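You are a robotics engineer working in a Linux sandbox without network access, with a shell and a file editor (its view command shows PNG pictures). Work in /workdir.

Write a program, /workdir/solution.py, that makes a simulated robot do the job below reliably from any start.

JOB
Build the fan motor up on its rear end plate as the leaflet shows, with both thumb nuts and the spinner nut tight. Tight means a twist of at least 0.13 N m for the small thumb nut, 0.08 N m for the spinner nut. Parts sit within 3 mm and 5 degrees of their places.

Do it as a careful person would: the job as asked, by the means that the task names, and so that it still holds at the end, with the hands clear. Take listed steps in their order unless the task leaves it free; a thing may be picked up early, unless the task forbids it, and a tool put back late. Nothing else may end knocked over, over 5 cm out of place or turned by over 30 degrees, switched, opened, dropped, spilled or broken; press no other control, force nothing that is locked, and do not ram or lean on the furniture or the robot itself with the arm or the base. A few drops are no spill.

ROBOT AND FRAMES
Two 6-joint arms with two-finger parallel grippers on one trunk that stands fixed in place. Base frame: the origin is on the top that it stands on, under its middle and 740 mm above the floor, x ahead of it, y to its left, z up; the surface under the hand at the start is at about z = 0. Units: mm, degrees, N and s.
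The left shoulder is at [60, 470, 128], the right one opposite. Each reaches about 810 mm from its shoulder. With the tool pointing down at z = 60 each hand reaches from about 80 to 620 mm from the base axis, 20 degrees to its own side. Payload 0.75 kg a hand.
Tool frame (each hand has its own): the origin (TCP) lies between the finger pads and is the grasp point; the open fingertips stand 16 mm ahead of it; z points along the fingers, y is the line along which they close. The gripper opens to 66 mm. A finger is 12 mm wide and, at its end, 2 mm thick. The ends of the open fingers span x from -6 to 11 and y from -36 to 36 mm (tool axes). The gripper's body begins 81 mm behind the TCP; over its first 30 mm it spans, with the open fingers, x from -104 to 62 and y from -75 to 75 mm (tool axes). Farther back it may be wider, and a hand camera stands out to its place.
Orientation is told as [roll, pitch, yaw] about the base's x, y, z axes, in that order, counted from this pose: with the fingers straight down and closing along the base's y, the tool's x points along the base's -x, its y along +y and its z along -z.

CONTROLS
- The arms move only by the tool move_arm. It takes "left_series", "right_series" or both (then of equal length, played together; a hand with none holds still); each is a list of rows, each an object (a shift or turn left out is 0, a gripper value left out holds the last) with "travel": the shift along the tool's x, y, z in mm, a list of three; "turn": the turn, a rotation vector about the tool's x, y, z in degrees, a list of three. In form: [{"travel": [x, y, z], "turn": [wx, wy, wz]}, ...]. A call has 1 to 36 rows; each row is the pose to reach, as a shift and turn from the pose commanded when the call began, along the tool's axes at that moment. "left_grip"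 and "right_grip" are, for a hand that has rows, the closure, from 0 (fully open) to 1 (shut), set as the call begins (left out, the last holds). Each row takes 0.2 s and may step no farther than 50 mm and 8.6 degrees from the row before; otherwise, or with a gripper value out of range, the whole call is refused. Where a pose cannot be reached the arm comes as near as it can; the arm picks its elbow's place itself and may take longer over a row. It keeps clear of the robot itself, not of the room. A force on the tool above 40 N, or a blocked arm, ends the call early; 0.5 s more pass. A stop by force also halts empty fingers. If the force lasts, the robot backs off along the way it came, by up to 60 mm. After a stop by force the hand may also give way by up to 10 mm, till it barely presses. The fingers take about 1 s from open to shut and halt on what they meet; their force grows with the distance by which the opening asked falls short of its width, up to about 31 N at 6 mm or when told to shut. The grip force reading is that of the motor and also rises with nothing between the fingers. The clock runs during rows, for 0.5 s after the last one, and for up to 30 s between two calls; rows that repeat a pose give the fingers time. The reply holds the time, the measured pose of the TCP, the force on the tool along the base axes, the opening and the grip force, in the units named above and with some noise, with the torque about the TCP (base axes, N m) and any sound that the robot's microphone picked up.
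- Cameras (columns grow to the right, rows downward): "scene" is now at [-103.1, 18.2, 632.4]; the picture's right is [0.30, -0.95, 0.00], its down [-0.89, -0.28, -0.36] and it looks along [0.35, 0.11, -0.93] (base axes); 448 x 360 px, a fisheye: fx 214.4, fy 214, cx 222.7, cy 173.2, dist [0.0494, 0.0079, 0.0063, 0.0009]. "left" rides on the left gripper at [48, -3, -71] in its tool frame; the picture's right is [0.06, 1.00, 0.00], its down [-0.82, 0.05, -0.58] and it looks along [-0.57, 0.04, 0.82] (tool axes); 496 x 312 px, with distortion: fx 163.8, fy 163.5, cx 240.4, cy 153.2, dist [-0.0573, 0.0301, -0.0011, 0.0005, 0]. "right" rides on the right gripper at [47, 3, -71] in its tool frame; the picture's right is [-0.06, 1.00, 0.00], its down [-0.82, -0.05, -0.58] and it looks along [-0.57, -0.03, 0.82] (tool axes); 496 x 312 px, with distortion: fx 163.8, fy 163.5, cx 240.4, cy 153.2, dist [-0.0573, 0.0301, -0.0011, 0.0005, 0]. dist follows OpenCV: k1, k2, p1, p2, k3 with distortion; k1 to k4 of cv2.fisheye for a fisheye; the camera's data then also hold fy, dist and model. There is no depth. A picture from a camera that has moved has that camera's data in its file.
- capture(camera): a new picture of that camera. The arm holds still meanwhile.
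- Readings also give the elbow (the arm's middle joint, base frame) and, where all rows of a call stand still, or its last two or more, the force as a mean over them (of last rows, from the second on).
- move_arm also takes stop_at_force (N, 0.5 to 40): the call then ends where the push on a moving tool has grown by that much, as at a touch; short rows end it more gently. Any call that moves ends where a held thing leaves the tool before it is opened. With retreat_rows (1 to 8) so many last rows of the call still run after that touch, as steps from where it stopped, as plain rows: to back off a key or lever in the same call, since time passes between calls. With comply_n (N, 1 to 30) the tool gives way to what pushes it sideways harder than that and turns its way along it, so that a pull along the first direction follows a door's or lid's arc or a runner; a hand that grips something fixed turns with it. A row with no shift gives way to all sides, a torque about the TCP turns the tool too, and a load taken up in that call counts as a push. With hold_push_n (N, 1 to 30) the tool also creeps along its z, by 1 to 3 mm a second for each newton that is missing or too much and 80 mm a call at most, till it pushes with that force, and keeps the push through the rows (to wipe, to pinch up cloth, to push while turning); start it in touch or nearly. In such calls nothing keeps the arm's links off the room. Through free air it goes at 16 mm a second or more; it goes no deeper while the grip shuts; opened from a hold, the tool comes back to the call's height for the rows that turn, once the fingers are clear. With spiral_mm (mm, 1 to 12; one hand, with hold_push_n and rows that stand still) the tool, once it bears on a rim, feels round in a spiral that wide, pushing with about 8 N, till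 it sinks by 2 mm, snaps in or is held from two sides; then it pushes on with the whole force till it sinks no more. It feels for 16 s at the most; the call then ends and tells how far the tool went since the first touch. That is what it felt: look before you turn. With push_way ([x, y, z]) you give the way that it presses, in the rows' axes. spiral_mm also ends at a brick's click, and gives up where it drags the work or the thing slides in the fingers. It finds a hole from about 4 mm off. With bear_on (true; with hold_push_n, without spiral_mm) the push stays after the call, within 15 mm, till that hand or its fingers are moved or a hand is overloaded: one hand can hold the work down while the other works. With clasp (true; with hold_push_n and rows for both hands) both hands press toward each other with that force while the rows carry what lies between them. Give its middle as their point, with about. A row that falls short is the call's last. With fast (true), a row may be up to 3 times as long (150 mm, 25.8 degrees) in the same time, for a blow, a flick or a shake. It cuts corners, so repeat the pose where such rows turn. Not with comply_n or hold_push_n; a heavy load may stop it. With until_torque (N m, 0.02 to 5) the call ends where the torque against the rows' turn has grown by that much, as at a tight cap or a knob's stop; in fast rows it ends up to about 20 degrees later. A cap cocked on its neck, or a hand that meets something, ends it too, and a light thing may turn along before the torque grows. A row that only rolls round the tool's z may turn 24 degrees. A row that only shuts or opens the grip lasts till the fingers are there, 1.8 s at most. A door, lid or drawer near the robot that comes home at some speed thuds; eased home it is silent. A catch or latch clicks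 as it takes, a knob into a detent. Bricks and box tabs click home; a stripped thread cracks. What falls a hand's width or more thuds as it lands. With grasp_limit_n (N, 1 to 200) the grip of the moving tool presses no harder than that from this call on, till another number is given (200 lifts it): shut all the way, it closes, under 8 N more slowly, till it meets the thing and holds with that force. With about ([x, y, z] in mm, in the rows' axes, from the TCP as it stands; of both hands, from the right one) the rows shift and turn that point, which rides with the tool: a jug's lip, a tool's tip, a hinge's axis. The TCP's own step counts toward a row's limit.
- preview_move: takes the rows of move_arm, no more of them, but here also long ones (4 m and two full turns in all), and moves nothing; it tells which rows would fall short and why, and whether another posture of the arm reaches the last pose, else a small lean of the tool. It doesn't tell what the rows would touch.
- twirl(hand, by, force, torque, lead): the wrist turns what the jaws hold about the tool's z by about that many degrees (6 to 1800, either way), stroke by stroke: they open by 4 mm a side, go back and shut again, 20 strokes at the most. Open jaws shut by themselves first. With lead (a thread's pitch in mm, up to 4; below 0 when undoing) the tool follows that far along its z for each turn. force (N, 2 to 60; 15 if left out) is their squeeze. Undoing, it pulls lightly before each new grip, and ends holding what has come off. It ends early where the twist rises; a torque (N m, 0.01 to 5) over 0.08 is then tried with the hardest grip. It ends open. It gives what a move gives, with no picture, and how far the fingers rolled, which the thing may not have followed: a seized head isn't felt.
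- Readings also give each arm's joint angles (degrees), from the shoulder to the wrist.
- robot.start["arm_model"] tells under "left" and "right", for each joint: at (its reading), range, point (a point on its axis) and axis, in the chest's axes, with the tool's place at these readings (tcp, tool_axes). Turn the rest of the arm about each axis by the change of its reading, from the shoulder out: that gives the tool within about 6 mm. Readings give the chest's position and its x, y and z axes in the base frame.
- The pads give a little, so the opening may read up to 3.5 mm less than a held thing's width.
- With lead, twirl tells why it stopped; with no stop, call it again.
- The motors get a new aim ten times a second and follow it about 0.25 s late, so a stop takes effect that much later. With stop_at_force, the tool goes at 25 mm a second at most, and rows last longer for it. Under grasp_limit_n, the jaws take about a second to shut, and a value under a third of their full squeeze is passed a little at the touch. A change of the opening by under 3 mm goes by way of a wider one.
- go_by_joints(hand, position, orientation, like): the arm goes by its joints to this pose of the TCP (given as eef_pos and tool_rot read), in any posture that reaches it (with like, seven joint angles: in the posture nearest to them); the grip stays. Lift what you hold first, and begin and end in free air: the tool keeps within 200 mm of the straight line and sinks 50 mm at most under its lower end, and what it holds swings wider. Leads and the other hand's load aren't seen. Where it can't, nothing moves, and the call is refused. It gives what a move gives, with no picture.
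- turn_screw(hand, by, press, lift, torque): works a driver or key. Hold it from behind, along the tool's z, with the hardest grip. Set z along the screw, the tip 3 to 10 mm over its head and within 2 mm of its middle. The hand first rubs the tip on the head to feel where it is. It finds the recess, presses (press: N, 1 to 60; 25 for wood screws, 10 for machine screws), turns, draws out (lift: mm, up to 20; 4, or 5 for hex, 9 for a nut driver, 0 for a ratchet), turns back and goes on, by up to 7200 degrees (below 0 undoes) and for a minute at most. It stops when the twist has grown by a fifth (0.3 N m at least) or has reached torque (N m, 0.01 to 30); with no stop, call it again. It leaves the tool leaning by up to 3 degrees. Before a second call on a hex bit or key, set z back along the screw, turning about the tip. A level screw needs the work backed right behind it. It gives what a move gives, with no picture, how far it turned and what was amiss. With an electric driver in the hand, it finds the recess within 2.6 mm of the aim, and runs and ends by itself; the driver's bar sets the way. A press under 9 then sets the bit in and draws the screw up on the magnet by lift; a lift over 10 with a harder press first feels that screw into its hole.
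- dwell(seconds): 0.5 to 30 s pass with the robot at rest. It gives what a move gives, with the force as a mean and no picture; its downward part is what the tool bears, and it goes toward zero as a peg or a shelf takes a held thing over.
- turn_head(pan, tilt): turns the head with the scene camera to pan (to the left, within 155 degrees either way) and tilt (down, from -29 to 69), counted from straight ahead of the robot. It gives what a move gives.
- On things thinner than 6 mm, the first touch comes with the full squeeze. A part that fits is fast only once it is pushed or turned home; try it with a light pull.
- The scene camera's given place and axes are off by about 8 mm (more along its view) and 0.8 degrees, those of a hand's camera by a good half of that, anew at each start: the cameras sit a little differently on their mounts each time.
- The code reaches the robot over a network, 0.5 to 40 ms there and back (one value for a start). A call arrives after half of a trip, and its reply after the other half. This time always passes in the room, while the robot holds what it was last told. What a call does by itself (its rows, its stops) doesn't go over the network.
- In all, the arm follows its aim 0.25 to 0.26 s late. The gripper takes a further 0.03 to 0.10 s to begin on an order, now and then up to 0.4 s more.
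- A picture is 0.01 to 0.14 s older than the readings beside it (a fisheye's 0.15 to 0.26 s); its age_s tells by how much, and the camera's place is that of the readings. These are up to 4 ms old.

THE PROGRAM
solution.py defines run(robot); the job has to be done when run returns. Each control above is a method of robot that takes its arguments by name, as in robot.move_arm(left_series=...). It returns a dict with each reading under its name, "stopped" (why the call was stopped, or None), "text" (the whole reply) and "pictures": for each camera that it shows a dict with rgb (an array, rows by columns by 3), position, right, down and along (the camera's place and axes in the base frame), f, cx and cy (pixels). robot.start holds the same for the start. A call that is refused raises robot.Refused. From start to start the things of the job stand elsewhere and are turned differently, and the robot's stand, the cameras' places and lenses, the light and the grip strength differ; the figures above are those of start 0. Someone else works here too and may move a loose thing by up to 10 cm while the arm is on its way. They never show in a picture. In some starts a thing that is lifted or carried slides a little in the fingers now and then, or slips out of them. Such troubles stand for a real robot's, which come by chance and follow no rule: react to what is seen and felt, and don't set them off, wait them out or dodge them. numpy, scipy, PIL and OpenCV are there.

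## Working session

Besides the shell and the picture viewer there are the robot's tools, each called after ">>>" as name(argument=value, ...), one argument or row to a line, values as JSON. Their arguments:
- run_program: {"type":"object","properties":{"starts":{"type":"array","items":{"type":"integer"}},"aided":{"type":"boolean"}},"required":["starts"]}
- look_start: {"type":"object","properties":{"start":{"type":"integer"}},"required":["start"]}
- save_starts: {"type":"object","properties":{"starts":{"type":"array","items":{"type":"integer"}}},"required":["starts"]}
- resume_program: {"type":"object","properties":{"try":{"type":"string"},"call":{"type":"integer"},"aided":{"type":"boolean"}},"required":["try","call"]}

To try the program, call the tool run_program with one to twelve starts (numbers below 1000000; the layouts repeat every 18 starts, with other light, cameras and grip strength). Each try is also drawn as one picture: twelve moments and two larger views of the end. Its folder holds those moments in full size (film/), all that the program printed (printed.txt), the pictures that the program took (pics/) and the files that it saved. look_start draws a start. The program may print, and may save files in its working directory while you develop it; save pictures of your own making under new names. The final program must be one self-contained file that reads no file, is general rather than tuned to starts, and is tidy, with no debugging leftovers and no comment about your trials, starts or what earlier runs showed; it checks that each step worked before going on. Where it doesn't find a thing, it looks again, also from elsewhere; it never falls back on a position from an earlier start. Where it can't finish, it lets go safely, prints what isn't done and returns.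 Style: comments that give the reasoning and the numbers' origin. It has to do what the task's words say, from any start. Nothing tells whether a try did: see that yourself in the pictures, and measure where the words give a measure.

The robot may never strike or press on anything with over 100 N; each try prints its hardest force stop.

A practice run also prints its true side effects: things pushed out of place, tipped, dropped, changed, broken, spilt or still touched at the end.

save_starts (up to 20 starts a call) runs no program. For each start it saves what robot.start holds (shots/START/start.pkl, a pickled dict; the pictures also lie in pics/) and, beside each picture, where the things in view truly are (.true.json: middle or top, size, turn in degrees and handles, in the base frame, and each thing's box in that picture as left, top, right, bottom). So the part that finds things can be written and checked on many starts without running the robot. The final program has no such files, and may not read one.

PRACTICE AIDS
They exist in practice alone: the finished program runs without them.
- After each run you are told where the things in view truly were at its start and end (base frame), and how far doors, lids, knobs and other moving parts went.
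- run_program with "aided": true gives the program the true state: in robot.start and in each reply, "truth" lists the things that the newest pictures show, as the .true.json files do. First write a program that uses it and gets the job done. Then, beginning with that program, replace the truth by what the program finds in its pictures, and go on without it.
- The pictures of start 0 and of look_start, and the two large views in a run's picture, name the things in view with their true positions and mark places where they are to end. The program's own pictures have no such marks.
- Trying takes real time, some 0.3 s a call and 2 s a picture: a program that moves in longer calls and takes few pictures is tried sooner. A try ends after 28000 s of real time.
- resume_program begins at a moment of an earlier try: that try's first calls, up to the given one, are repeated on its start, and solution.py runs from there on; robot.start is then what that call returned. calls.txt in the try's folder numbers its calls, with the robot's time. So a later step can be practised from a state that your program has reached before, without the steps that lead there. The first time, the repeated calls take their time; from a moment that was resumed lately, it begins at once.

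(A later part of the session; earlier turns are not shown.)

```bash
cd /workdir && cat src/h_arm.py src/i_room.py src/j_find.py
```

```text
# ---------------------------------------------------------------------- arms

# Friction holds each joint back by about this much (degrees) on its way.
SLACK = np.array([0.27, 0.55, 0.45, 0.3, 0.12, 0.27])
STRAIGHTEST = 26.0          # the elbow's reading; at 11 degrees the arm is stretched out


class Trouble(Exception):
    """A step did not work."""


class Arm:
    """Moves one arm by the true pose of its fingertips, making up for friction and sag."""

    def __init__(self, robot, side):
        self.robot, self.side, self.errors = robot, side, Errors(side)
        self.lead = np.zeros(6)         # how far each joint's command is ahead of the joint
        self.held = None                # the thing in the fingers, told in the frame of their tips
        self.read(robot.start)

    def read(self, reply):
        roll, pitch, yaw = reply[self.side + "_tool_rot"]
        self.q = inverse(self.side, np.array(reply[self.side + "_eef_pos"]), tool_axes(yaw, pitch, roll))
        position, self.axes = self.errors.tool(self.q)
        self.tip = position + self.axes @ TIP
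        self.opening = reply[self.side + "_grip_width"]
        self.reply = reply
        return reply

    def joints(self, tip, axes):
        return self.errors.joints(tip - axes @ TIP, axes)

    def reaches(self, tip, axes):
        """Whether the pose can be had with the elbow still bent and the wrist clear of its stops."""
        q = self.joints(tip, axes)
        return STRAIGHTEST < q[2] < 168 and abs(q[3]) < 80 and 15 < q[4] < 122 and abs(q[5]) < 165

    def leaned(self, tip, axes):
        """These axes, leaning away from the shoulder as far as it takes to reach the point."""
        outward = (tip - shoulder(self.side)) * [1, 1, 0]
        hinge = np.cross(outward, UP) / np.linalg.norm(outward)
        for angle in range(0, 42, 2):
            if self.joints(tip, turn(angle * hinge) @ axes)[2] > STRAIGHTEST:
                break
        return turn(angle * hinge) @ axes

    def command(self, q, lead):
        """The commanded pose that leaves the joints at q; the shoulder and elbow sag by half a degree."""
        return forward(self.side, q + lead - np.array([0, 0.45, 0.45, 0, 0, 0]) * gravity(self.side, q))

    def rows(self, poses):
        start, start_axes = self.command(self.q, self.lead)
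        rows = [np.zeros(6)]
        for position, axes in poses:
            row = np.r_[(position - start) @ start_axes, turn_between(start_axes, axes) @ start_axes]
            # A row may step 50 mm and 8.6 degrees at most.
            far = np.linalg.norm(row[:3] - rows[-1][:3]) / 49
            wide = np.linalg.norm(turn_between(turn(rows[-1][3:]), turn(row[3:]))) / 8.4
            rows += list(np.linspace(rows[-1], row, int(max(far, wide)) + 2)[1:])
        return [{"travel": row[:3].tolist(), "turn": row[3:].tolist()} for row in rows[1:]]

    def send(self, rows, opening=None, **options):
        options[self.side + "_series"] = rows
        if opening is not None:
            options[self.side + "_grip"] = float(np.clip(1 - opening / FULL_OPENING, 0, 1))
        self.read(self.robot.move_arm(**options))
        if self.reply["stopped"]:
            self.lead = np.zeros(6)     # a stop sets the command to where the arm is
            if not {"spiral_mm", "until_torque"} & set(options):
                raise Trouble(self.reply["stopped"])

    def follow(self, path, **options):
        """Goes through a list of joint angles, each joint's command leading by its friction."""
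        # 26 rows turn by less than half a circle, so their rotation vectors do not flip.
        for first in range(0, len(path), 26):
            lead, start, last, poses = self.lead, self.q, self.q, []
            for q in path[first:first + 26]:
                lead, last = np.where(abs(q - last) > 0.03, np.sign(q - last) * SLACK, lead), q
                poses.append(self.command(q, lead))
            self.send(self.rows(poses), **options)
            # Where a joint stops is partly chance, so only half of its miss is put down to the command.
            blame = np.where(abs(last - start) > 0.3, 0.5, 0)
            self.lead = np.clip(lead - (1 - blame) * (self.q - last), -2 * SLACK, 2 * SLACK)

    def path(self, poses, step=35.0):
        """Joint angles along straight lines through the poses (tip, axes), a row apart."""
        path, tip, axes = [], self.tip, self.axes
        for next_tip, next_axes in poses:
            turning = turn_between(axes, next_axes)
            if abs(turning[2]) > 60:
                # The wrist has stops, so a wide turn goes the way that its joint can.
                rolled = (self.joints(next_tip, next_axes) - self.joints(tip, axes))[5] * SIGN[self.side]
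                if rolled * turning[2] < 0:
                    turning = turning * (1 - 360 / np.linalg.norm(turning))
            count = int(max(1, np.ceil(np.linalg.norm(next_tip - tip) / step), np.ceil(np.linalg.norm(turning) / 6.5)))
            path += [self.joints(tip + (next_tip - tip) * i / count, turn(turning * i / count) @ axes)
                     for i in range(1, count + 1)]
            tip, axes = next_tip, next_axes
        return path

    def go(self, *poses, step=35.0, rest=1, **options):
        path = self.path(poses, step)
        self.follow(path + path[-1:] * rest, **options)
        if np.linalg.norm(self.tip - poses[-1][0]) > 15:
            self.lead = np.zeros(6)
            raise Trouble(f"the {self.side} hand fell short of its pose")

    def rest(self, rows=2, **options):
        self.send([{"travel": [0, 0, 0]}] * rows, **options)

    def roll(self, angle, pace=23.5, wait=0, **options):
        """Turns the hand about its own axis, clockwise as seen from above, after waiting for some rows.

        Returns the torque against the turn, with the wrist's friction in it."""
        count, before = int(abs(angle) / pace) + 1, self.q
        steps = [0] * wait + [angle * i / count for i in range(1, count + 1)] + [angle]
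        self.send([{"turn": [0, 0, float(step)]} for step in steps], **options)
        if not self.reply["stopped"]:
            self.lead = np.r_[(self.lead + before - self.q)[:5], np.sign(self.q - before)[5] * SLACK[5]]
        return self.reply[self.side + "_moment"][2]

    def roll_to(self, axes, **options):
        self.roll(SIGN[self.side] * (self.q - self.joints(self.tip, axes))[5], **options)

    def settle(self, tip, axes, tolerance=0.7, tries=5, rise=7.0):
        """Comes down onto a pose. Joints that stick cannot be nudged, so a miss means a new approach."""
        goal = self.joints(tip, axes)
        above = self.joints(tip + rise * UP, axes)
        way = np.where([0, 1, 1, 0, 1, 0], np.sign(goal - above), 1)
        # Joints that the descent does not move are backed off by enough to take up their slack.
        above = goal - way * np.maximum(abs(goal - above), [0.2, 0.4, 0.4, 0.6, 0.4, 0.8])
        for attempt in range(tries):
            poses = [self.command(above, -way * SLACK)] * 2
            poses += [self.command(goal + (above - goal) * left, way * SLACK) for left in (0.75, 0.5, 0.25, 0, 0)]
            self.send(self.rows(poses))
            self.lead = way * SLACK - (self.q - goal) * (0.5 if attempt else 0.3)
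            off = self.tip - tip
            if np.hypot(off[0], off[1]) < tolerance and abs(off[2]) < 2 * tolerance:
                break
        return off

    def downward(self):
        """The way straight down, along the commanded tool's axes."""
        start, axes = self.command(self.q, self.lead)
        way = (self.command(self.joints(self.tip - 30 * UP, self.axes), self.lead)[0] - start) @ axes
        return way / np.linalg.norm(way)

    def press(self, newtons, distance=0.0, **options):
        """Sinks straight down till the tool bears on something with that force, or for about that distance."""
        # Through free air it goes 2 to 3 mm a row.
        self.rest(int(np.clip(distance / 2.3 + 2, 2, 36)), hold_push_n=newtons, push_way=self.downward().tolist(), **options)

    def ease(self):
        """Takes the push off after a press, which leaves the command about 11 mm below the hand."""
        if not self.reply["stopped"]:
            self.send([{"travel": (-8 * self.downward()).tolist()}])
        self.lead = np.zeros(6)

    def carried(self):
        return self.held.out_of(self.tip, self.axes)

    def pose_for(self, foot, axes):
        """The hand's pose with these axes that puts the held thing's foot at a point."""
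        return foot - axes @ self.held.position, axes

    def look(self):
        picture = self.robot.capture(camera=self.side)["pictures"][self.side]
        return View(picture, self.errors, self.q, self.opening)


# ---------------------------------------------------------------- clearances

def box(x, y, z):
    return np.array([(a, b, c) for a in x for b in y for c in z], float)


# The hand's outline, counted from the middle between the fingertips. A finger (y from its pad) is
# measured from pictures; the body is as the robot's data give it.
FINGER = hull(np.array([(x, y, z) for xs, ys, z in [((-6, 6), (0, 2), 0.5), ((-18, 13), (3, 18), -35),
                                                    ((-28, 26), (5, 28), -58), ((-28, 26), (5, 28), -96)]
                        for x in xs for y in ys], float))
BODY_CORNERS = np.array([box((-30, 26), (-76, 76), (-150, -88)), box((-108, 0), (-30, 30), (-160, -94)),
                         box((20, 66), (-15, 15), (-105, -88)), box((41, 66), (-15, 15), (-105, -70)),
                         box((-40, 40), (-40, 40), (-260, -120))])
BODY = [hull(corners) for corners in BODY_CORNERS]


def clearance(tip, axes, opening, cloud):
    """How near the hand comes to a cloud of points (below 0: it would hit one)."""
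    local = (cloud - tip) @ axes
    local = local[(abs(local[:, :2]) < 150).all(1) & (local[:, 2] < 40)]
    if not len(local):
        return 40.0
    mirrored = np.c_[local[:, 0], abs(local[:, 1]) - opening / 2, local[:, 2]]
    return min(40.0, *[(points @ normals.T - offsets).max(1).min()
                       for points, (normals, offsets) in [(mirrored, FINGER)] + [(local, body) for body in BODY]])


def post(x, y, radius, top):
    return np.vstack([circle((x, y), radius, z, 10.0)[:, :3] for z in np.arange(top, 0, -15.0)])


# The robot's own mast and the feet of its arms.
OWN_PARTS = np.vstack([post(0, 0, 60, 12), post(0, 0, 45, 45), post(0, 0, 30, 450)]
                      + [post(60, y, 110, 20) for y in (-470, 470)]
                      + [post(60, y, 60, 170) for y in (-470, 470)])


# ------------------------------------------------------------ finding things

CELL = 1.25         # mm for each cell of a map of the table


class Patch:
    """A rectangle of the table, as a grid of cells, and what a set of views shows of it."""

    def __init__(self, views, low, high):
        self.views, self.low = views, np.array(low, float)
        self.size = np.int32(np.ceil((np.array(high) - low) / CELL / 8)) * 8
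        self._edges = {}

    def place(self, cells):
        return self.low + np.array(cells) * CELL

    def flattened(self, view, height):
        """The view's picture laid on a level: its cells, their colours, and how finely the view shows each."""
        reach = 1.3 * (view.position[2] - height)
        first, last = (np.int32(np.clip((view.position[:2] + way * reach - self.low) / CELL / 8, 0, self.size // 8)) * 8
                       for way in (-1, 1))
        if (last - first).min() < 16:
            return None
        xs, ys = (self.low[i] + (np.arange(first[i], last[i], 4) + 1.5) * CELL for i in (0, 1))
        points = np.stack(np.broadcast_arrays(xs[:, None], ys, height), axis=-1)
        pixels = cv2.resize(np.float32(view.project(points)), None, fx=4, fy=4)
        ranges = np.linalg.norm(points - view.position, axis=-1)
        fineness = (view.position[2] - height) * view.matrix[0, 0] / ranges**2 * (ranges < 1.6 * reach / 1.3)
        free = cv2.erode(cv2.remap(view.free(), pixels, None, cv2.INTER_NEAREST), np.ones((5, 5), np.uint8))
        return ((slice(first[0], last[0]), slice(first[1], last[1])),
                cv2.remap(np.float32(view.rgb), pixels, None, cv2.INTER_CUBIC),
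                cv2.resize(np.float32(fineness), None, fx=4, fy=4) * (free > 0))

    def edges(self, height):
        """Edges that the views agree on at a level, as complex numbers: their size tells how clear an
        edge is (up to 1), their angle is twice that of its normal."""
        if height not in self._edges:
            total, weights = np.zeros(self.size, np.complex64), np.full(self.size, 0.02, np.float32)
            for cells, rgb, fineness in filter(None, (self.flattened(view, height) for view in self.views)):
                gx, gy = (cv2.Scharr(rgb, -1, *order, scale=1 / 32) for order in ((0, 1), (1, 0)))
                mean = np.full((1, 3), 1 / 3, np.float32)
                edge = cv2.transform(gx * gx - gy * gy, mean) + 2j * cv2.transform(gx * gy, mean)
                contrast = np.sqrt(abs(edge)) + 1e-3
                total[cells] += edge / (contrast * (contrast + 6 * CELL * fineness)) * fineness**3
                weights[cells] += fineness**3
            self._edges[height] = total / weights
        return self._edges[height]

    def rings(self, height, diameters, count):
        """The places where these concentric circles fit best at a level, with their scores."""
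        half = int(max(diameters) / 2 / CELL) + 3
        offsets = (np.arange(-half, half + 1)[:, None] + 1j * np.arange(-half, half + 1)) * CELL
        band = sum(np.exp(-((abs(offsets) - diameter / 2) / 0.8)**2) / diameter**0.5 for diameter in diameters)
        kernel, edges = band / band.sum() * np.exp(2j * np.angle(offsets)), self.edges(height)
        score = sum(cv2.filter2D(np.ascontiguousarray(part(edges)), -1, np.float32(part(kernel)))
                    for part in (np.real, np.imag))
        peaks = np.argwhere((score == cv2.dilate(score, np.ones((9, 9), np.uint8))) & (score > 0.05))
        peaks = peaks[np.argsort(-score[tuple(peaks.T)])[:count]]
        return [(self.place(peak), score[tuple(peak)]) for peak in peaks]


def nearest_views(views, thing, count):
    """The views that show the thing's top from nearest."""
    rim = circle(CENTRE, 12, thing.kind.rings[0], 10.0)[:, :3] @ thing.axes.T + thing.position
    showing = [view for view in views if view.shows(rim).all()]
    return sorted(showing, key=lambda view: np.linalg.norm(view.position - rim[0]))[:count]


def colour_misfit(thing, views):
    """How many of its kind's spreads the thing's colour is off."""
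    diameter, height = thing.kind.paint
    points = circle(CENTRE, diameter / 2, height, 2.0)[:, :3] @ thing.axes.T + thing.position
    # 8 grey levels are added, so that the grain in dark things does not make a colour.
    red, green, blue = np.median([np.log((sample(view.rgb, view.project(points)).mean(0) + 8) / (view.table_colour() + 8))
                                  for view in views], axis=0)
    colour = np.array([red - green, blue - green, (red + green + blue) / 3])
    return np.linalg.norm((colour - thing.kind.colour) / thing.kind.colour_spread)


def covers(thing, points, margin=0.0):
    """Whether points lie over or under the thing."""
    local = (np.asarray(points)[..., :2] - thing.position[:2]) @ thing.axes[:2, :2]
    return np.any([(local @ solid.normals[:-2, :2].T < solid.offsets[:-2] + margin).all(-1)
                   for solid in thing.shape if isinstance(solid, Prism)], axis=0)


def settle_on_edges(thing, views, others):
    """Fits a thing that is known to within a few millimetres. Returns it with the share of edges found."""
    kind, lean = thing.kind, 0
    if kind.square:
        thing = search(thing, views[:3], 2, [(0, 0, yaw) for yaw in range(0, 90, 6)], others)[0]
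    if kind is PLATE:
        # It is wide and flat, and may lie aslant on other things.
        leans = [(x, y, 0) for x in range(-21, 22, 7) for y in range(-21, 22, 7) if np.hypot(x, y) < 23]
        thing, lean = search(thing, views[:4], 3, leans, others, range(-6, 7, 2))[0], 4
    if kind.square or kind is FIXTURE:
        yaws = (0, 90) if kind.square else range(-6, 7, 2)
        thing = fit(thing, views, [2, 2, 1.5, lean, lean, 4], others, reaches=(2, 1.5))[0]
        thing = search(thing, views, 1, [(0, 0, yaw) for yaw in yaws], others)[0]
    return fit(thing, views, [2, 2, 1.5, lean, lean, 3], others, reaches=(1.5, 1, 1))


def levelled(thing):
    """A part put exactly level at the height of what it lies on, unless it lies aslant or on other parts."""
    foot = min(thing.kind.feet, key=lambda foot: abs(foot - thing.position[2]))
    if thing.kind is PLATE and (thing.tilt() > 2.5 or foot > min(PLATE.feet)):
        return thing
    return Thing(thing.kind, (*thing.position[:2], foot), about_z(thing.yaw()))


def sightings(patch, kind, others):
    """Things of a kind that a patch may show, clear of the others, each with its merit."""
    level, diameters = kind.rings
    for foot in kind.feet:
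        for place, _ in patch.rings(foot + level, diameters, 6 if kind.large else 30):
            thing = Thing(kind, (*place, foot))
            if any(covers(other, place) for other in others):
                continue
            views = nearest_views(patch.views, thing, 6)
            if len(views) >= 2 and colour_misfit(thing, views) < 3.6:
                near = [other for other in others if np.linalg.norm(other.position[:2] - place) < 110]
                thing, share = settle_on_edges(thing, views, near)
                # Real parts show half their edges or more; a colour one spread off weighs like 3 % of them.
                yield thing, share - 0.03 * colour_misfit(thing, views)**2


def alike(thing, other):
    return thing.kind is other.kind and np.linalg.norm(thing.position - other.position) < 4


def find(patch, wanted, known, fixed, doubted):
    """The best matches for a list of kinds, from the patch or among the known things, with their merits.

    Doubted things are earlier matches that did not hold from near."""
    found = {}
    # Large things go first, since their holes and rims look like small rings.
    for group in [[kind] for kind in KINDS if kind.large] + [[kind for kind in KINDS if not kind.large]]:
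        candidates = {thing: merit for thing, merit in known.items() if thing.kind in group}
        for kind in group:
            if sum(thing.kind is kind and merit > 0.5 for thing, merit in known.items()) < wanted.count(kind):
                for thing, merit in sightings(patch, kind, fixed + list(found)):
                    candidates[thing] = merit - 0.12 * sum(alike(thing, other) for other in doubted)
        for thing in sorted(candidates, key=candidates.get, reverse=True):
            if (candidates[thing] > 0.28 and not any(covers(other, thing.position, 2) for other in found)
                    and sum(other.kind is thing.kind for other in found) < wanted.count(thing.kind)):
                found[thing] = candidates[thing]
    return found


def across_rail(views, thing):
    """The direction (degrees) across the rail that a thing lies on, from the edges next to it."""
    patch = Patch(views, thing.position[:2] - 20, thing.position[:2] + 20)
    distance = np.linalg.norm(patch.place(np.moveaxis(np.indices(patch.size), 0, -1)) - thing.position[:2], axis=-1)
    return np.angle(patch.edges(RAIL)[(distance > 9) & (distance < 17)].mean(), deg=True) / 2


def blade_gap(view, impeller):
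    """The direction (degrees) of a gap between the impeller's five blades."""
    points = circle(CENTRE, 52, 6, 2.0)[:, :3] + impeller.position
    points = points[view.shows(points)]
    red, green, _ = np.log(sample(view.rgb, view.project(points)) + 8.0).T
    angles = np.arctan2(*(points - impeller.position).T[1::-1])
    # The blades are blue-green, and nothing under them is.
    return np.angle((np.exp(5j * angles) * (red - green - np.mean(red - green))).sum(), deg=True) / 5
```

```bash
cd /workdir && cat src/k_bench.py src/l_job.py
```

```text
# ------------------------------------------------------------------ planning

TABLE = np.array([[-40.0, -440.0], [620.0, 600.0]])     # the corners of what the hands can reach of it
WORK_YAW = -45.0        # against the rear plate: the fingers then open across the line of studs and shaft


def mid_table(tip):
    """The nearest point where the hand can turn, clear of the mast, the leaflet and the arms' feet."""
    return np.clip(tip, [200, -320, 0], [380, 320, 500])


def out_of_reach(places):
    """How far places lie beyond where the left hand, which builds the motor, grips with ease from above."""
    return np.linalg.norm(places - shoulder("left")[:2], axis=-1) - 550


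@dataclass
class Grasp:
    arm: Arm
    axes: np.ndarray
    opening: float
    direct: bool        # whether the part can go onto the motor in this grip
    room: float
    merit: float


class Bench:
    """What is known to stand where, and the ways of the hands among it."""

    def __init__(self):
        self.wanted = [step.kind for step in STEPS]     # the kinds that are still loose
        self.loose = {}                 # the parts found of them, with their merits
        self.built = []                 # the rear end plate and the parts on it
        self.tall = np.zeros((0, 3))    # spots on high things, such as the leaflets
        self.clutter = np.zeros((0, 2))     # edges of low things, such as the wooden rests
        self.doubted = []               # sightings that did not hold from near
        self.faint = []                 # parts that were taken for gone
        self.tried = []                 # parts, with the axes of the hand that went for them

    def place_of(self, step):
        return Thing(step.kind, self.built[0].at(*step.at, step.seat), self.built[0].axes)

    def things(self, without=None):
        return [thing for thing in self.built + list(self.loose) if thing is not without]

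    def obstacles(self, without=None):
        return np.vstack([OWN_PARTS, self.tall] + [thing.cloud() for thing in self.things(without)])

    def note_tall(self, points):
        for thing in self.things():
            points = points[~covers(thing, points, 12)]
        points = points[points[:, 2] > 30]
        # A spot with no neighbours is a mismatch.
        self.tall = points[KDTree(points).query_ball_point(points, 30, return_length=True) >= 3]

    def note_clutter(self, patch):
        # The table's grain stays under 0.3.
        edges = np.max([abs(patch.edges(level)) for level in (9, RAIL, 26)], axis=0)
        points = patch.place(np.argwhere(edges[::2, ::2] > 0.4) * 2)
        for thing in self.loose:
            points = points[~covers(thing, points, 10 if thing.kind.large else 6)]
        inside = ((self.clutter >= patch.low) & (self.clutter < patch.place(patch.size))).all(1)
        self.clutter = np.vstack([self.clutter[~inside], points])

    def missing(self, view):
        """The loose parts that a view should show well, and does not."""
        gone = []
        for thing in self.loose:
            if (np.linalg.norm(view.position - thing.position) < 320 and nearest_views([view], thing, 1)
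                    and not any(alike(thing, other) for other in self.faint)):
                others = [other for other in self.things(thing) if np.linalg.norm(other.position - thing.position) < 200]
                # Parts that are there score 0.4 or more, the bare table 0.3 at most.
                if (len(thing.edges(view, others)[0]) > 0.7 * len(thing.edges(view)[0])
                        and search(thing, [view], 5, others=others)[1] < 0.33):
                    gone.append(thing)
        return gone

    def carry_height(self, arm):
        """A height at which the fingertips, and what hangs below them, pass over all parts."""
        hang = arm.held.kind.grip + 0.3 * np.ptp(arm.held.cloud()[:, 0]) / 2 if arm.held else 0
        return max([170] + [thing.position[2] + thing.kind.height + 16 + hang for thing in self.things()])

    def room_at(self, arm, thing, axes, opening, obstacles):
        """How clear the hand stays as it comes to a part and grips it; None where it cannot get there."""
        tip, above = thing.at(z=thing.kind.grip), thing.at(z=thing.kind.height + 22)
        wrist, foot = (tip - axes[:, 2] * HAND)[:2], shoulder(arm.side)[:2]
        # The forearm, some 70 mm wide, must pass the mast, and the hand's body the low things.
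        if (not arm.reaches(tip, axes) or np.linalg.norm(np.linspace(foot, wrist, 40), axis=1).min() < 78
                or (tip + BODY_CORNERS @ axes.T)[..., 2].min() < 32):
            return None
        high = np.r_[tip[:2], 180]
        poses = [(tip, opening), (tip, thing.kind.width), (above, min(FULL_OPENING, thing.kind.width + 36))]
        poses += [(point, FULL_OPENING) for point in np.linspace(high, mid_table(high), 3)]
        return min(clearance(point, arm.leaned(point, axes), width, obstacles) for point, width in poses)

    def grasps(self, arm, thing, yaws, pitches, obstacles):
        kind = thing.kind
        obstacles = obstacles[np.linalg.norm(obstacles[:, :2] - thing.position[:2], axis=1) < 280]
        clutter = self.clutter[np.linalg.norm(self.clutter - thing.position[:2], axis=1) < 60] - thing.position[:2]
        for yaw in yaws:
            for pitch in pitches:
                axes = thing.axes @ tool_axes(yaw - thing.yaw(), pitch)
                for gap in (16, 9):
                    opening = min(FULL_OPENING, kind.width + gap)
                    room = self.room_at(arm, thing, axes, opening, obstacles)
                    if room is None:
                        break
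                    along, across = abs(clutter @ about_z(yaw)[:2, :2]).T
                    under = ((along < 10) & (across > kind.width / 2) & (across < opening / 2 + 8)).sum()
                    lowest = thing.at(z=kind.grip)[2] - abs(axes[2, 1]) * opening / 2 - abs(axes[2, 0]) * 6
                    direct = arm.side == "left" and pitch == 0
                    failures = sum(alike(thing, other) and abs(axes[:, 1] @ old[:, 1]) > 0.85 for other, old in self.tried)
                    # Room counts up to 9 mm; clutter under the fingers, a detour and an odd pose count against it.
                    merit = (min(room, 9) + 0.03 * room - 0.25 * under - 0.15 * abs(pitch) - 4 * (not direct) - 2 * (gap < 16)
                             + 2 * min(lowest, 0) - abs(arm.joints(thing.position, axes)[5]) / 120 - 3 * failures)
                    yield Grasp(arm, axes, opening, direct, room, merit)
                    if room > 7:
                        break

    def spots(self, thing, side):
        """Free places in this hand's reach. Those away from the motor and within the left hand's reach come first."""
        places = np.array([(x, y) for x in range(110, 430, 10) for y in range(-260, 400, 10)], float)
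        reach = np.linalg.norm(places - shoulder(side)[:2], axis=1)
        places = places[(reach > 240) & (reach < 570)]
        radius = np.linalg.norm(thing.cloud()[:, :2] - thing.position[:2], axis=1).max()
        room = KDTree(np.vstack([self.obstacles(thing)[:, :2], self.clutter])).query(places)[0] - radius
        near = np.maximum(0, 150 - np.linalg.norm(places - self.built[0].position[:2], axis=1))
        merit = np.minimum(room, 40) - 0.3 * near - 0.02 * np.linalg.norm(places - thing.position[:2], axis=1)
        merit -= np.where(out_of_reach(places) > 0, 60 + out_of_reach(places), 0)
        return [places[i] for i in np.argsort(-merit) if room[i] > 4]


# ------------------------------------------------------------------ handling

# The left hand's round over the table (x, y, z of the tips, yaw, pitch, roll); the right hand's is its mirror
# image. The tilts and turns let the pictures tell the errors of the single joints apart.
ROUND = [(260, 440, 200, 0, 0, 0), (380, 420, 190, 0, 8, 0), (380, 280, 175, 0, 0, 10), (380, 140, 190, 0, 5, -10),
         (360, 20, 175, 0, 0, 0), (270, 20, 190, 0, 10, 0), (270, 160, 175, 0, 15, 0), (270, 300, 190, 0, -12, 0),
         (150, 250, 175, 0, 10, 0), (150, 130, 190, 0, 0, 12), (160, 20, 175, 0, 8, 0),
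         (170, 60, 175, -60, 0, 0), (290, 30, 175, -90, 0, 0), (330, 150, 180, -100, 10, 0), (340, 290, 190, -90, 0, -12),
         (300, 410, 175, -120, 0, 0), (200, 240, 175, -170, 0, 0),
         (180, 130, 180, 80, 0, 0), (310, 70, 175, 70, 0, 0), (330, 230, 180, 90, 10, 0), (300, 370, 175, 90, 0, 12)]
LOOKOUTS = [(side, (x, sign * y, z), about_z(sign * yaw) @ tool_axes(0, pitch, sign * roll))
            for side, sign in SIGN.items() for x, y, z, yaw, pitch, roll in ROUND if side == "left" or y < 400]

OFF_AXIS = np.array([2.5, 0, 0])    # from a nut to the fingertips' middle, so that it lies near the wrist's axis


class Handling:
    """Finds the parts, picks them up and sets them down."""

    def __init__(self, robot):
        self.arms = {side: Arm(robot, side) for side in SIGN}
        self.left, self.right = self.arms.values()
        self.out = {self.left, self.right}      # the arms that are not parked
        self.bench = Bench()
        self.views = {}                         # the newest view from each lookout
        self.unsure = None                      # a place where the hands may have upset something

    # Ways

    def travel(self, arm, tip, axes, **options):
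        """Goes up, across and down, with the other arm out of the way."""
        if arm not in self.out:
            for other in list(self.out):
                self.park(other)
            self.out.add(arm)
        height = self.bench.carry_height(arm)
        start, end = np.r_[arm.tip[:2], max(height, arm.tip[2])], np.r_[tip[:2], max(height, tip[2])]
        points = [arm.tip + 25 * UP, start, start] if arm.tip[2] < height - 25 else [start]
        poses = [(point, arm.axes) for point in points]
        if np.linalg.norm(turn_between(arm.axes, axes)) > 35 or np.linalg.norm(end - start) > 170:
            poses += [(mid_table(start), arm.axes), (mid_table(end), axes)]
        poses += [(end, axes)] + [(np.array(tip, float), axes)] * bool(tip[2] < height)
        arm.go(*[(point, arm.leaned(point, turned)) for point, turned in poses], rest=2, **options)

    def park(self, arm):
        self.travel(arm, np.array([250.0, 420 * SIGN[arm.side], 230]), tool_axes(0))
        self.out.discard(arm)

    # Looking

    def look_from(self, numbers):
        for number in sorted(numbers):
            side, tip, axes = LOOKOUTS[number]
            self.travel(self.arms[side], np.array(tip, float), axes, opening=FULL_OPENING, step=42)
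            self.views[number] = self.arms[side].look()
            note("survey", number, quiet=True)  #dev
        return [self.views[number] for number in numbers]

    def first_survey(self):
        """Calibrates the arms on a round of pictures, and finds the rear end plate and the parts in them."""
        bench = self.bench
        self.park(self.right)
        for _ in range(2):
            views = self.look_from(range(len(LOOKOUTS)))
            calibration = Calibration(views, {side: arm.errors for side, arm in self.arms.items()})
            found = find(Patch(views, *TABLE), [FIXTURE] + bench.wanted, {}, [], [])
            if any(thing.kind is FIXTURE and merit > 0.4 for thing, merit in found.items()):
                break
        else:
            raise Trouble("the rear end plate is not to be seen")
        calibration.add_landmarks([thing for thing, merit in found.items() if merit > 0.45 and thing.kind is not PLATE])
        for arm in self.arms.values():
            arm.read(arm.reply)
        for thing, merit in found.items():
            lean = 2 * (thing.kind is PLATE)
            thing = fit(thing, nearest_views(views, thing, 8), [5, 5, 4, lean, lean, 2], reaches=(4, 3, 2, 1.5, 1, 1))[0]
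            if thing.kind is FIXTURE:
                bench.built.append(thing)
            else:
                bench.loose[levelled(thing)] = merit
        bench.note_tall(calibration.points)
        bench.note_clutter(Patch(views, *TABLE))
        note("errors", {side: arm.errors.values for side, arm in self.arms.items()}, quiet=True)  #dev
        note("found", bench.loose)  #dev
        # Close views from three sides give the plate's pose in the posture that the arm will work in.
        views, above = [], bench.built[0].at(z=115)
        self.travel(self.left, above, tool_axes(45))
        for yaw in (45, WORK_YAW, -135):
            self.left.go((above, tool_axes(yaw)), rest=2)
            views.append(self.left.look())
        note("fixture", bench.built[0])  #dev
        bench.built[0], share = fit(bench.built[0], views, [2, 2, 1, 0, 0, 1], list(bench.loose))
        note("fixture", bench.built[0], share)  #dev
        if share < 0.3:
            raise Trouble("the rear end plate could not be measured")

    def survey(self, place=None):
        """Looks again for the loose parts round a place, or all over the table."""
        bench, numbers, corners = self.bench, list(self.views), TABLE
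        if place is not None:
            spot = np.r_[place[:2], 10][None]
            numbers = sorted((number for number in numbers if self.views[number].shows(spot)[0]),
                             key=lambda number: np.linalg.norm(self.views[number].position - spot))[:9]
            # Things are moved by up to 100 mm.
            corners = place[:2] + np.array([[-130], [130]])
        patch = Patch(self.look_from(numbers), *corners)
        # What the new views would not show well stays as it is known.
        known = {thing: merit for thing, merit in bench.loose.items()
                 if (abs(thing.position[:2] - corners.mean(0)) > np.ptp(corners, axis=0) / 2 - 30).any()
                 or len(nearest_views(patch.views, thing, 3)) < 3}
        found = find(patch, bench.wanted, known, bench.built, bench.doubted)
        bench.loose = {levelled(thing): merit for thing, merit in found.items()}
        bench.note_clutter(patch)
        note("found", place, bench.loose)  #dev

    def watch(self, arm):
        """Takes a picture, and makes sure that the parts in it are still where they were."""
        view = arm.look()
        gone = self.bench.missing(view)
        note("watch", gone, quiet=not gone)  #dev
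        if gone:
            for thing in gone:
                del self.bench.loose[thing]
            self.survey(gone[0].position)
            self.bench.faint += gone
            raise Trouble(f"a {gone[0].kind.name} was not where it had been")
        return view

    def part(self, kind):
        """A loose part of a kind: of those that were seen well the nearest to the motor, as it may get in the way."""
        for _ in range(2):
            parts = [thing for thing in self.bench.loose if thing.kind is kind]
            if parts:
                return max(parts, key=lambda thing: (min(self.bench.loose[thing], 0.5),
                                                     -np.linalg.norm(thing.position - self.bench.built[0].position)))
            self.survey()
        raise Trouble(f"no {kind.name} is to be seen")

    # Picking up and setting down

    def best_grasp(self, thing, more=()):
        """The best way for either hand to take a part, even if more things were to stand about."""
        if thing.kind.square:
            yaws = thing.yaw() + np.arange(0, 360, 90)
        elif thing.kind is WASHER and thing.position[2] > 5:
            # It is too thin to be gripped above its rail, so the fingers go down on either side of that.
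            yaws = across_rail(list(self.views.values()), thing) + np.array([90, -90])
        else:
            yaws = np.arange(0, 360, 15)
        obstacles = np.vstack([self.bench.obstacles(thing)] + [other.cloud() for other in more])
        grasps = list(self.bench.grasps(self.left, thing, yaws, [0], obstacles))
        if not any(grasp.merit > 5 for grasp in grasps):
            grasps += self.bench.grasps(self.left, thing, yaws, [-24, -12, 12, 24, 32], obstacles)
            # The right hand helps if it can pass the part on, or else to bring it nearer.
            if (any(out_of_reach(spot) < 0 for spot in self.bench.spots(thing, "right")[:1])
                    or not any(grasp.room > 3 for grasp in grasps)):
                grasps += self.bench.grasps(self.right, thing, yaws, [-24, -12, 0, 12, 24], obstacles)
        return max(grasps, key=lambda grasp: grasp.merit + 3 * min(grasp.room - 1.5, 0), default=None)

    def pick(self, thing, grasp):
        if grasp is None or grasp.room < -3:
            raise Trouble(f"the fingers have no room at the {thing.kind.name}")
        arm, axes, kind = grasp.arm, grasp.axes, thing.kind
        note("pick", thing, arm.side, "yaw %.0f lean %.0f room %.1f merit %.1f open %.0f" % (np.degrees(np.arctan2(-axes[0, 1], axes[1, 1])), np.degrees(np.arccos(min(1, -axes[2, 2]))), grasp.room, grasp.merit, grasp.opening))  #dev
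        self.travel(arm, np.r_[thing.position[:2], self.bench.carry_height(arm)], axes, opening=FULL_OPENING)
        self.watch(arm)
        above = thing.at(z=kind.height + 22)
        arm.go((above, arm.leaned(above, axes)), opening=min(FULL_OPENING, kind.width + 36), rest=2)
        view, others = self.watch(arm), self.bench.things(thing)
        seen, score = search(thing, [view], 8, others=others)
        lean = 1.5 * (thing.tilt() > 1)
        seen, share = fit(seen, [view], [2, 2, 0.3, lean, lean, 3 * kind.square], others)
        note("seen", seen, seen.position - thing.position, score, share, colour_misfit(seen, [view]))  #dev
        if score < 0.38:
            del self.bench.loose[thing]
            self.bench.doubted.append(thing)
            self.survey(thing.position)
            raise Trouble(f"the {kind.name} did not show from near")
        self.bench.tried.append((thing, axes))
        self.unsure = thing.position
        axes = seen.axes @ thing.axes.T @ axes
        tip = seen.at(z=kind.grip) + axes @ OFF_AXIS * (kind in (NUT, SPINNER) and grasp.direct)
        tip[2] = max(tip[2], 1.0 + 6 * abs(axes[2, 0]))
        above = tip + (kind.height - kind.grip + 4) * UP
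        arm.go((above, arm.leaned(above, axes)), opening=grasp.opening)
        arm.settle(tip + min(kind.height - kind.grip + 3, 15) * UP, axes, 1.0)
        arm.go((tip + UP, axes), step=5)
        if kind is WASHER and seen.position[2] < 5:
            arm.press(2, 3)
            arm.ease()
        elif abs(arm.tip - tip).max() > 0.8:
            arm.settle(tip, axes, 0.7, tries=3, rise=5)
        arm.rest(1, opening=0)
        note("shut", arm.tip - tip, arm.opening, arm.reply[arm.side + "_grip_force"])  #dev
        del self.bench.loose[thing]
        # Closing, the fingers centre it between them.
        arm.held = seen.within(arm.tip, arm.axes)
        arm.held.position[1] = 0
        self.check_grip(arm)
        arm.go((arm.tip + 22 * UP, arm.leaned(arm.tip + 22 * UP, axes)), step=7, rest=2)
        self.examine(arm)
        self.unsure = None

    def check_grip(self, arm):
        # The pads give, so the opening reads up to 3.5 mm less than the width.
        if not -3.5 < arm.opening - arm.held.kind.width < 2:
            raise Trouble(f"the {arm.held.kind.name} is not held right")

    def examine(self, arm):
        """Measures how the part sits in the fingers."""
        self.check_grip(arm)
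        view = arm.look()
        seen, share = fit(arm.carried(), [view], [0.6, 0.5, 0.15, 0.5, 0.7, 2 * arm.held.kind.square], frame=arm.axes)
        note("held", arm.held, seen.within(arm.tip, arm.axes).position - arm.held.position, share, arm.opening)  #dev
        arm.held = seen.within(arm.tip, arm.axes)

    def lower(self, arm, height, newtons):
        """Lowers the held part till it bears on something. Returns how far its foot then is above a height."""
        left = arm.carried().position[2] - height
        for _ in range(12):
            arm.press(newtons, left + 3)
            self.check_grip(arm)
            before, left = left, arm.carried().position[2] - height
            note("press", left, quiet=True)  #dev
            if left < 0.8 or before - left < 1.2:
                break
        return left

    def set_down(self, arm):
        """Stands the held part on a free spot, from where the left hand can take it well."""
        bench, held = self.bench, arm.held
        kind, obstacles, best = held.kind, bench.obstacles(), (-np.inf, None, None)
        for spot in bench.spots(Thing(kind, arm.carried().position), arm.side)[:150]:
            for yaw in range(0, 360, 30):
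                thing = Thing(kind, (*spot, min(kind.feet)), about_z(yaw))
                axes = thing.axes @ held.axes.T
                room = bench.room_at(arm, thing, axes, min(FULL_OPENING, kind.width + 12), obstacles)
                if room is not None:
                    best = max(best, (min(room, 12) - abs(arm.joints(thing.position, axes)[5]) / 120, thing, axes),
                               key=lambda option: option[0])
            if best[0] > 8:
                break
        room, thing, axes = best
        if room < 0:
            raise Trouble(f"there is no free spot for the {kind.name}")
        note("set down", thing, room)  #dev
        self.travel(arm, *arm.pose_for(thing.at(z=16), axes))
        self.examine(arm)
        axes = thing.axes @ arm.held.axes.T
        arm.settle(*arm.pose_for(thing.at(z=4), axes), 1.5)
        self.lower(arm, thing.position[2] + max(0, -kind.grip), 2)
        arm.ease()
        down = arm.carried()
        note("down", down)  #dev
        self.release(arm)
        above = np.r_[arm.tip[:2], kind.height + 15]
        arm.go((above, arm.leaned(above, axes)), step=12)
        thing = Thing(kind, (*down.position[:2], thing.position[2]), about_z(down.yaw()))
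        bench.loose[thing] = 1.0
        return thing

    def release(self, arm, gap=11):
        arm.rest(3, opening=min(FULL_OPENING, arm.held.kind.width + gap))
        arm.held = None

    def shift(self, thing):
        """Moves a part to a free spot."""
        grasp = self.best_grasp(thing)
        self.pick(thing, grasp)
        return self.set_down(grasp.arm)

    def recover(self):
        """After a trouble: puts down what is still held, and looks again where things may have moved.

        Tells whether it put something down."""
        put_down = False
        for arm in self.arms.values():
            if arm.held is not None:
                try:
                    self.check_grip(arm)
                    self.set_down(arm)
                    put_down = True
                except Trouble:
                    self.unsure = arm.carried().position
                    arm.rest(3, opening=min(FULL_OPENING, max(arm.opening, arm.held.kind.width) + 11))
                    arm.held = None
        if self.unsure is not None:
            self.survey(self.unsure)
            self.unsure = None
        return put_down
```

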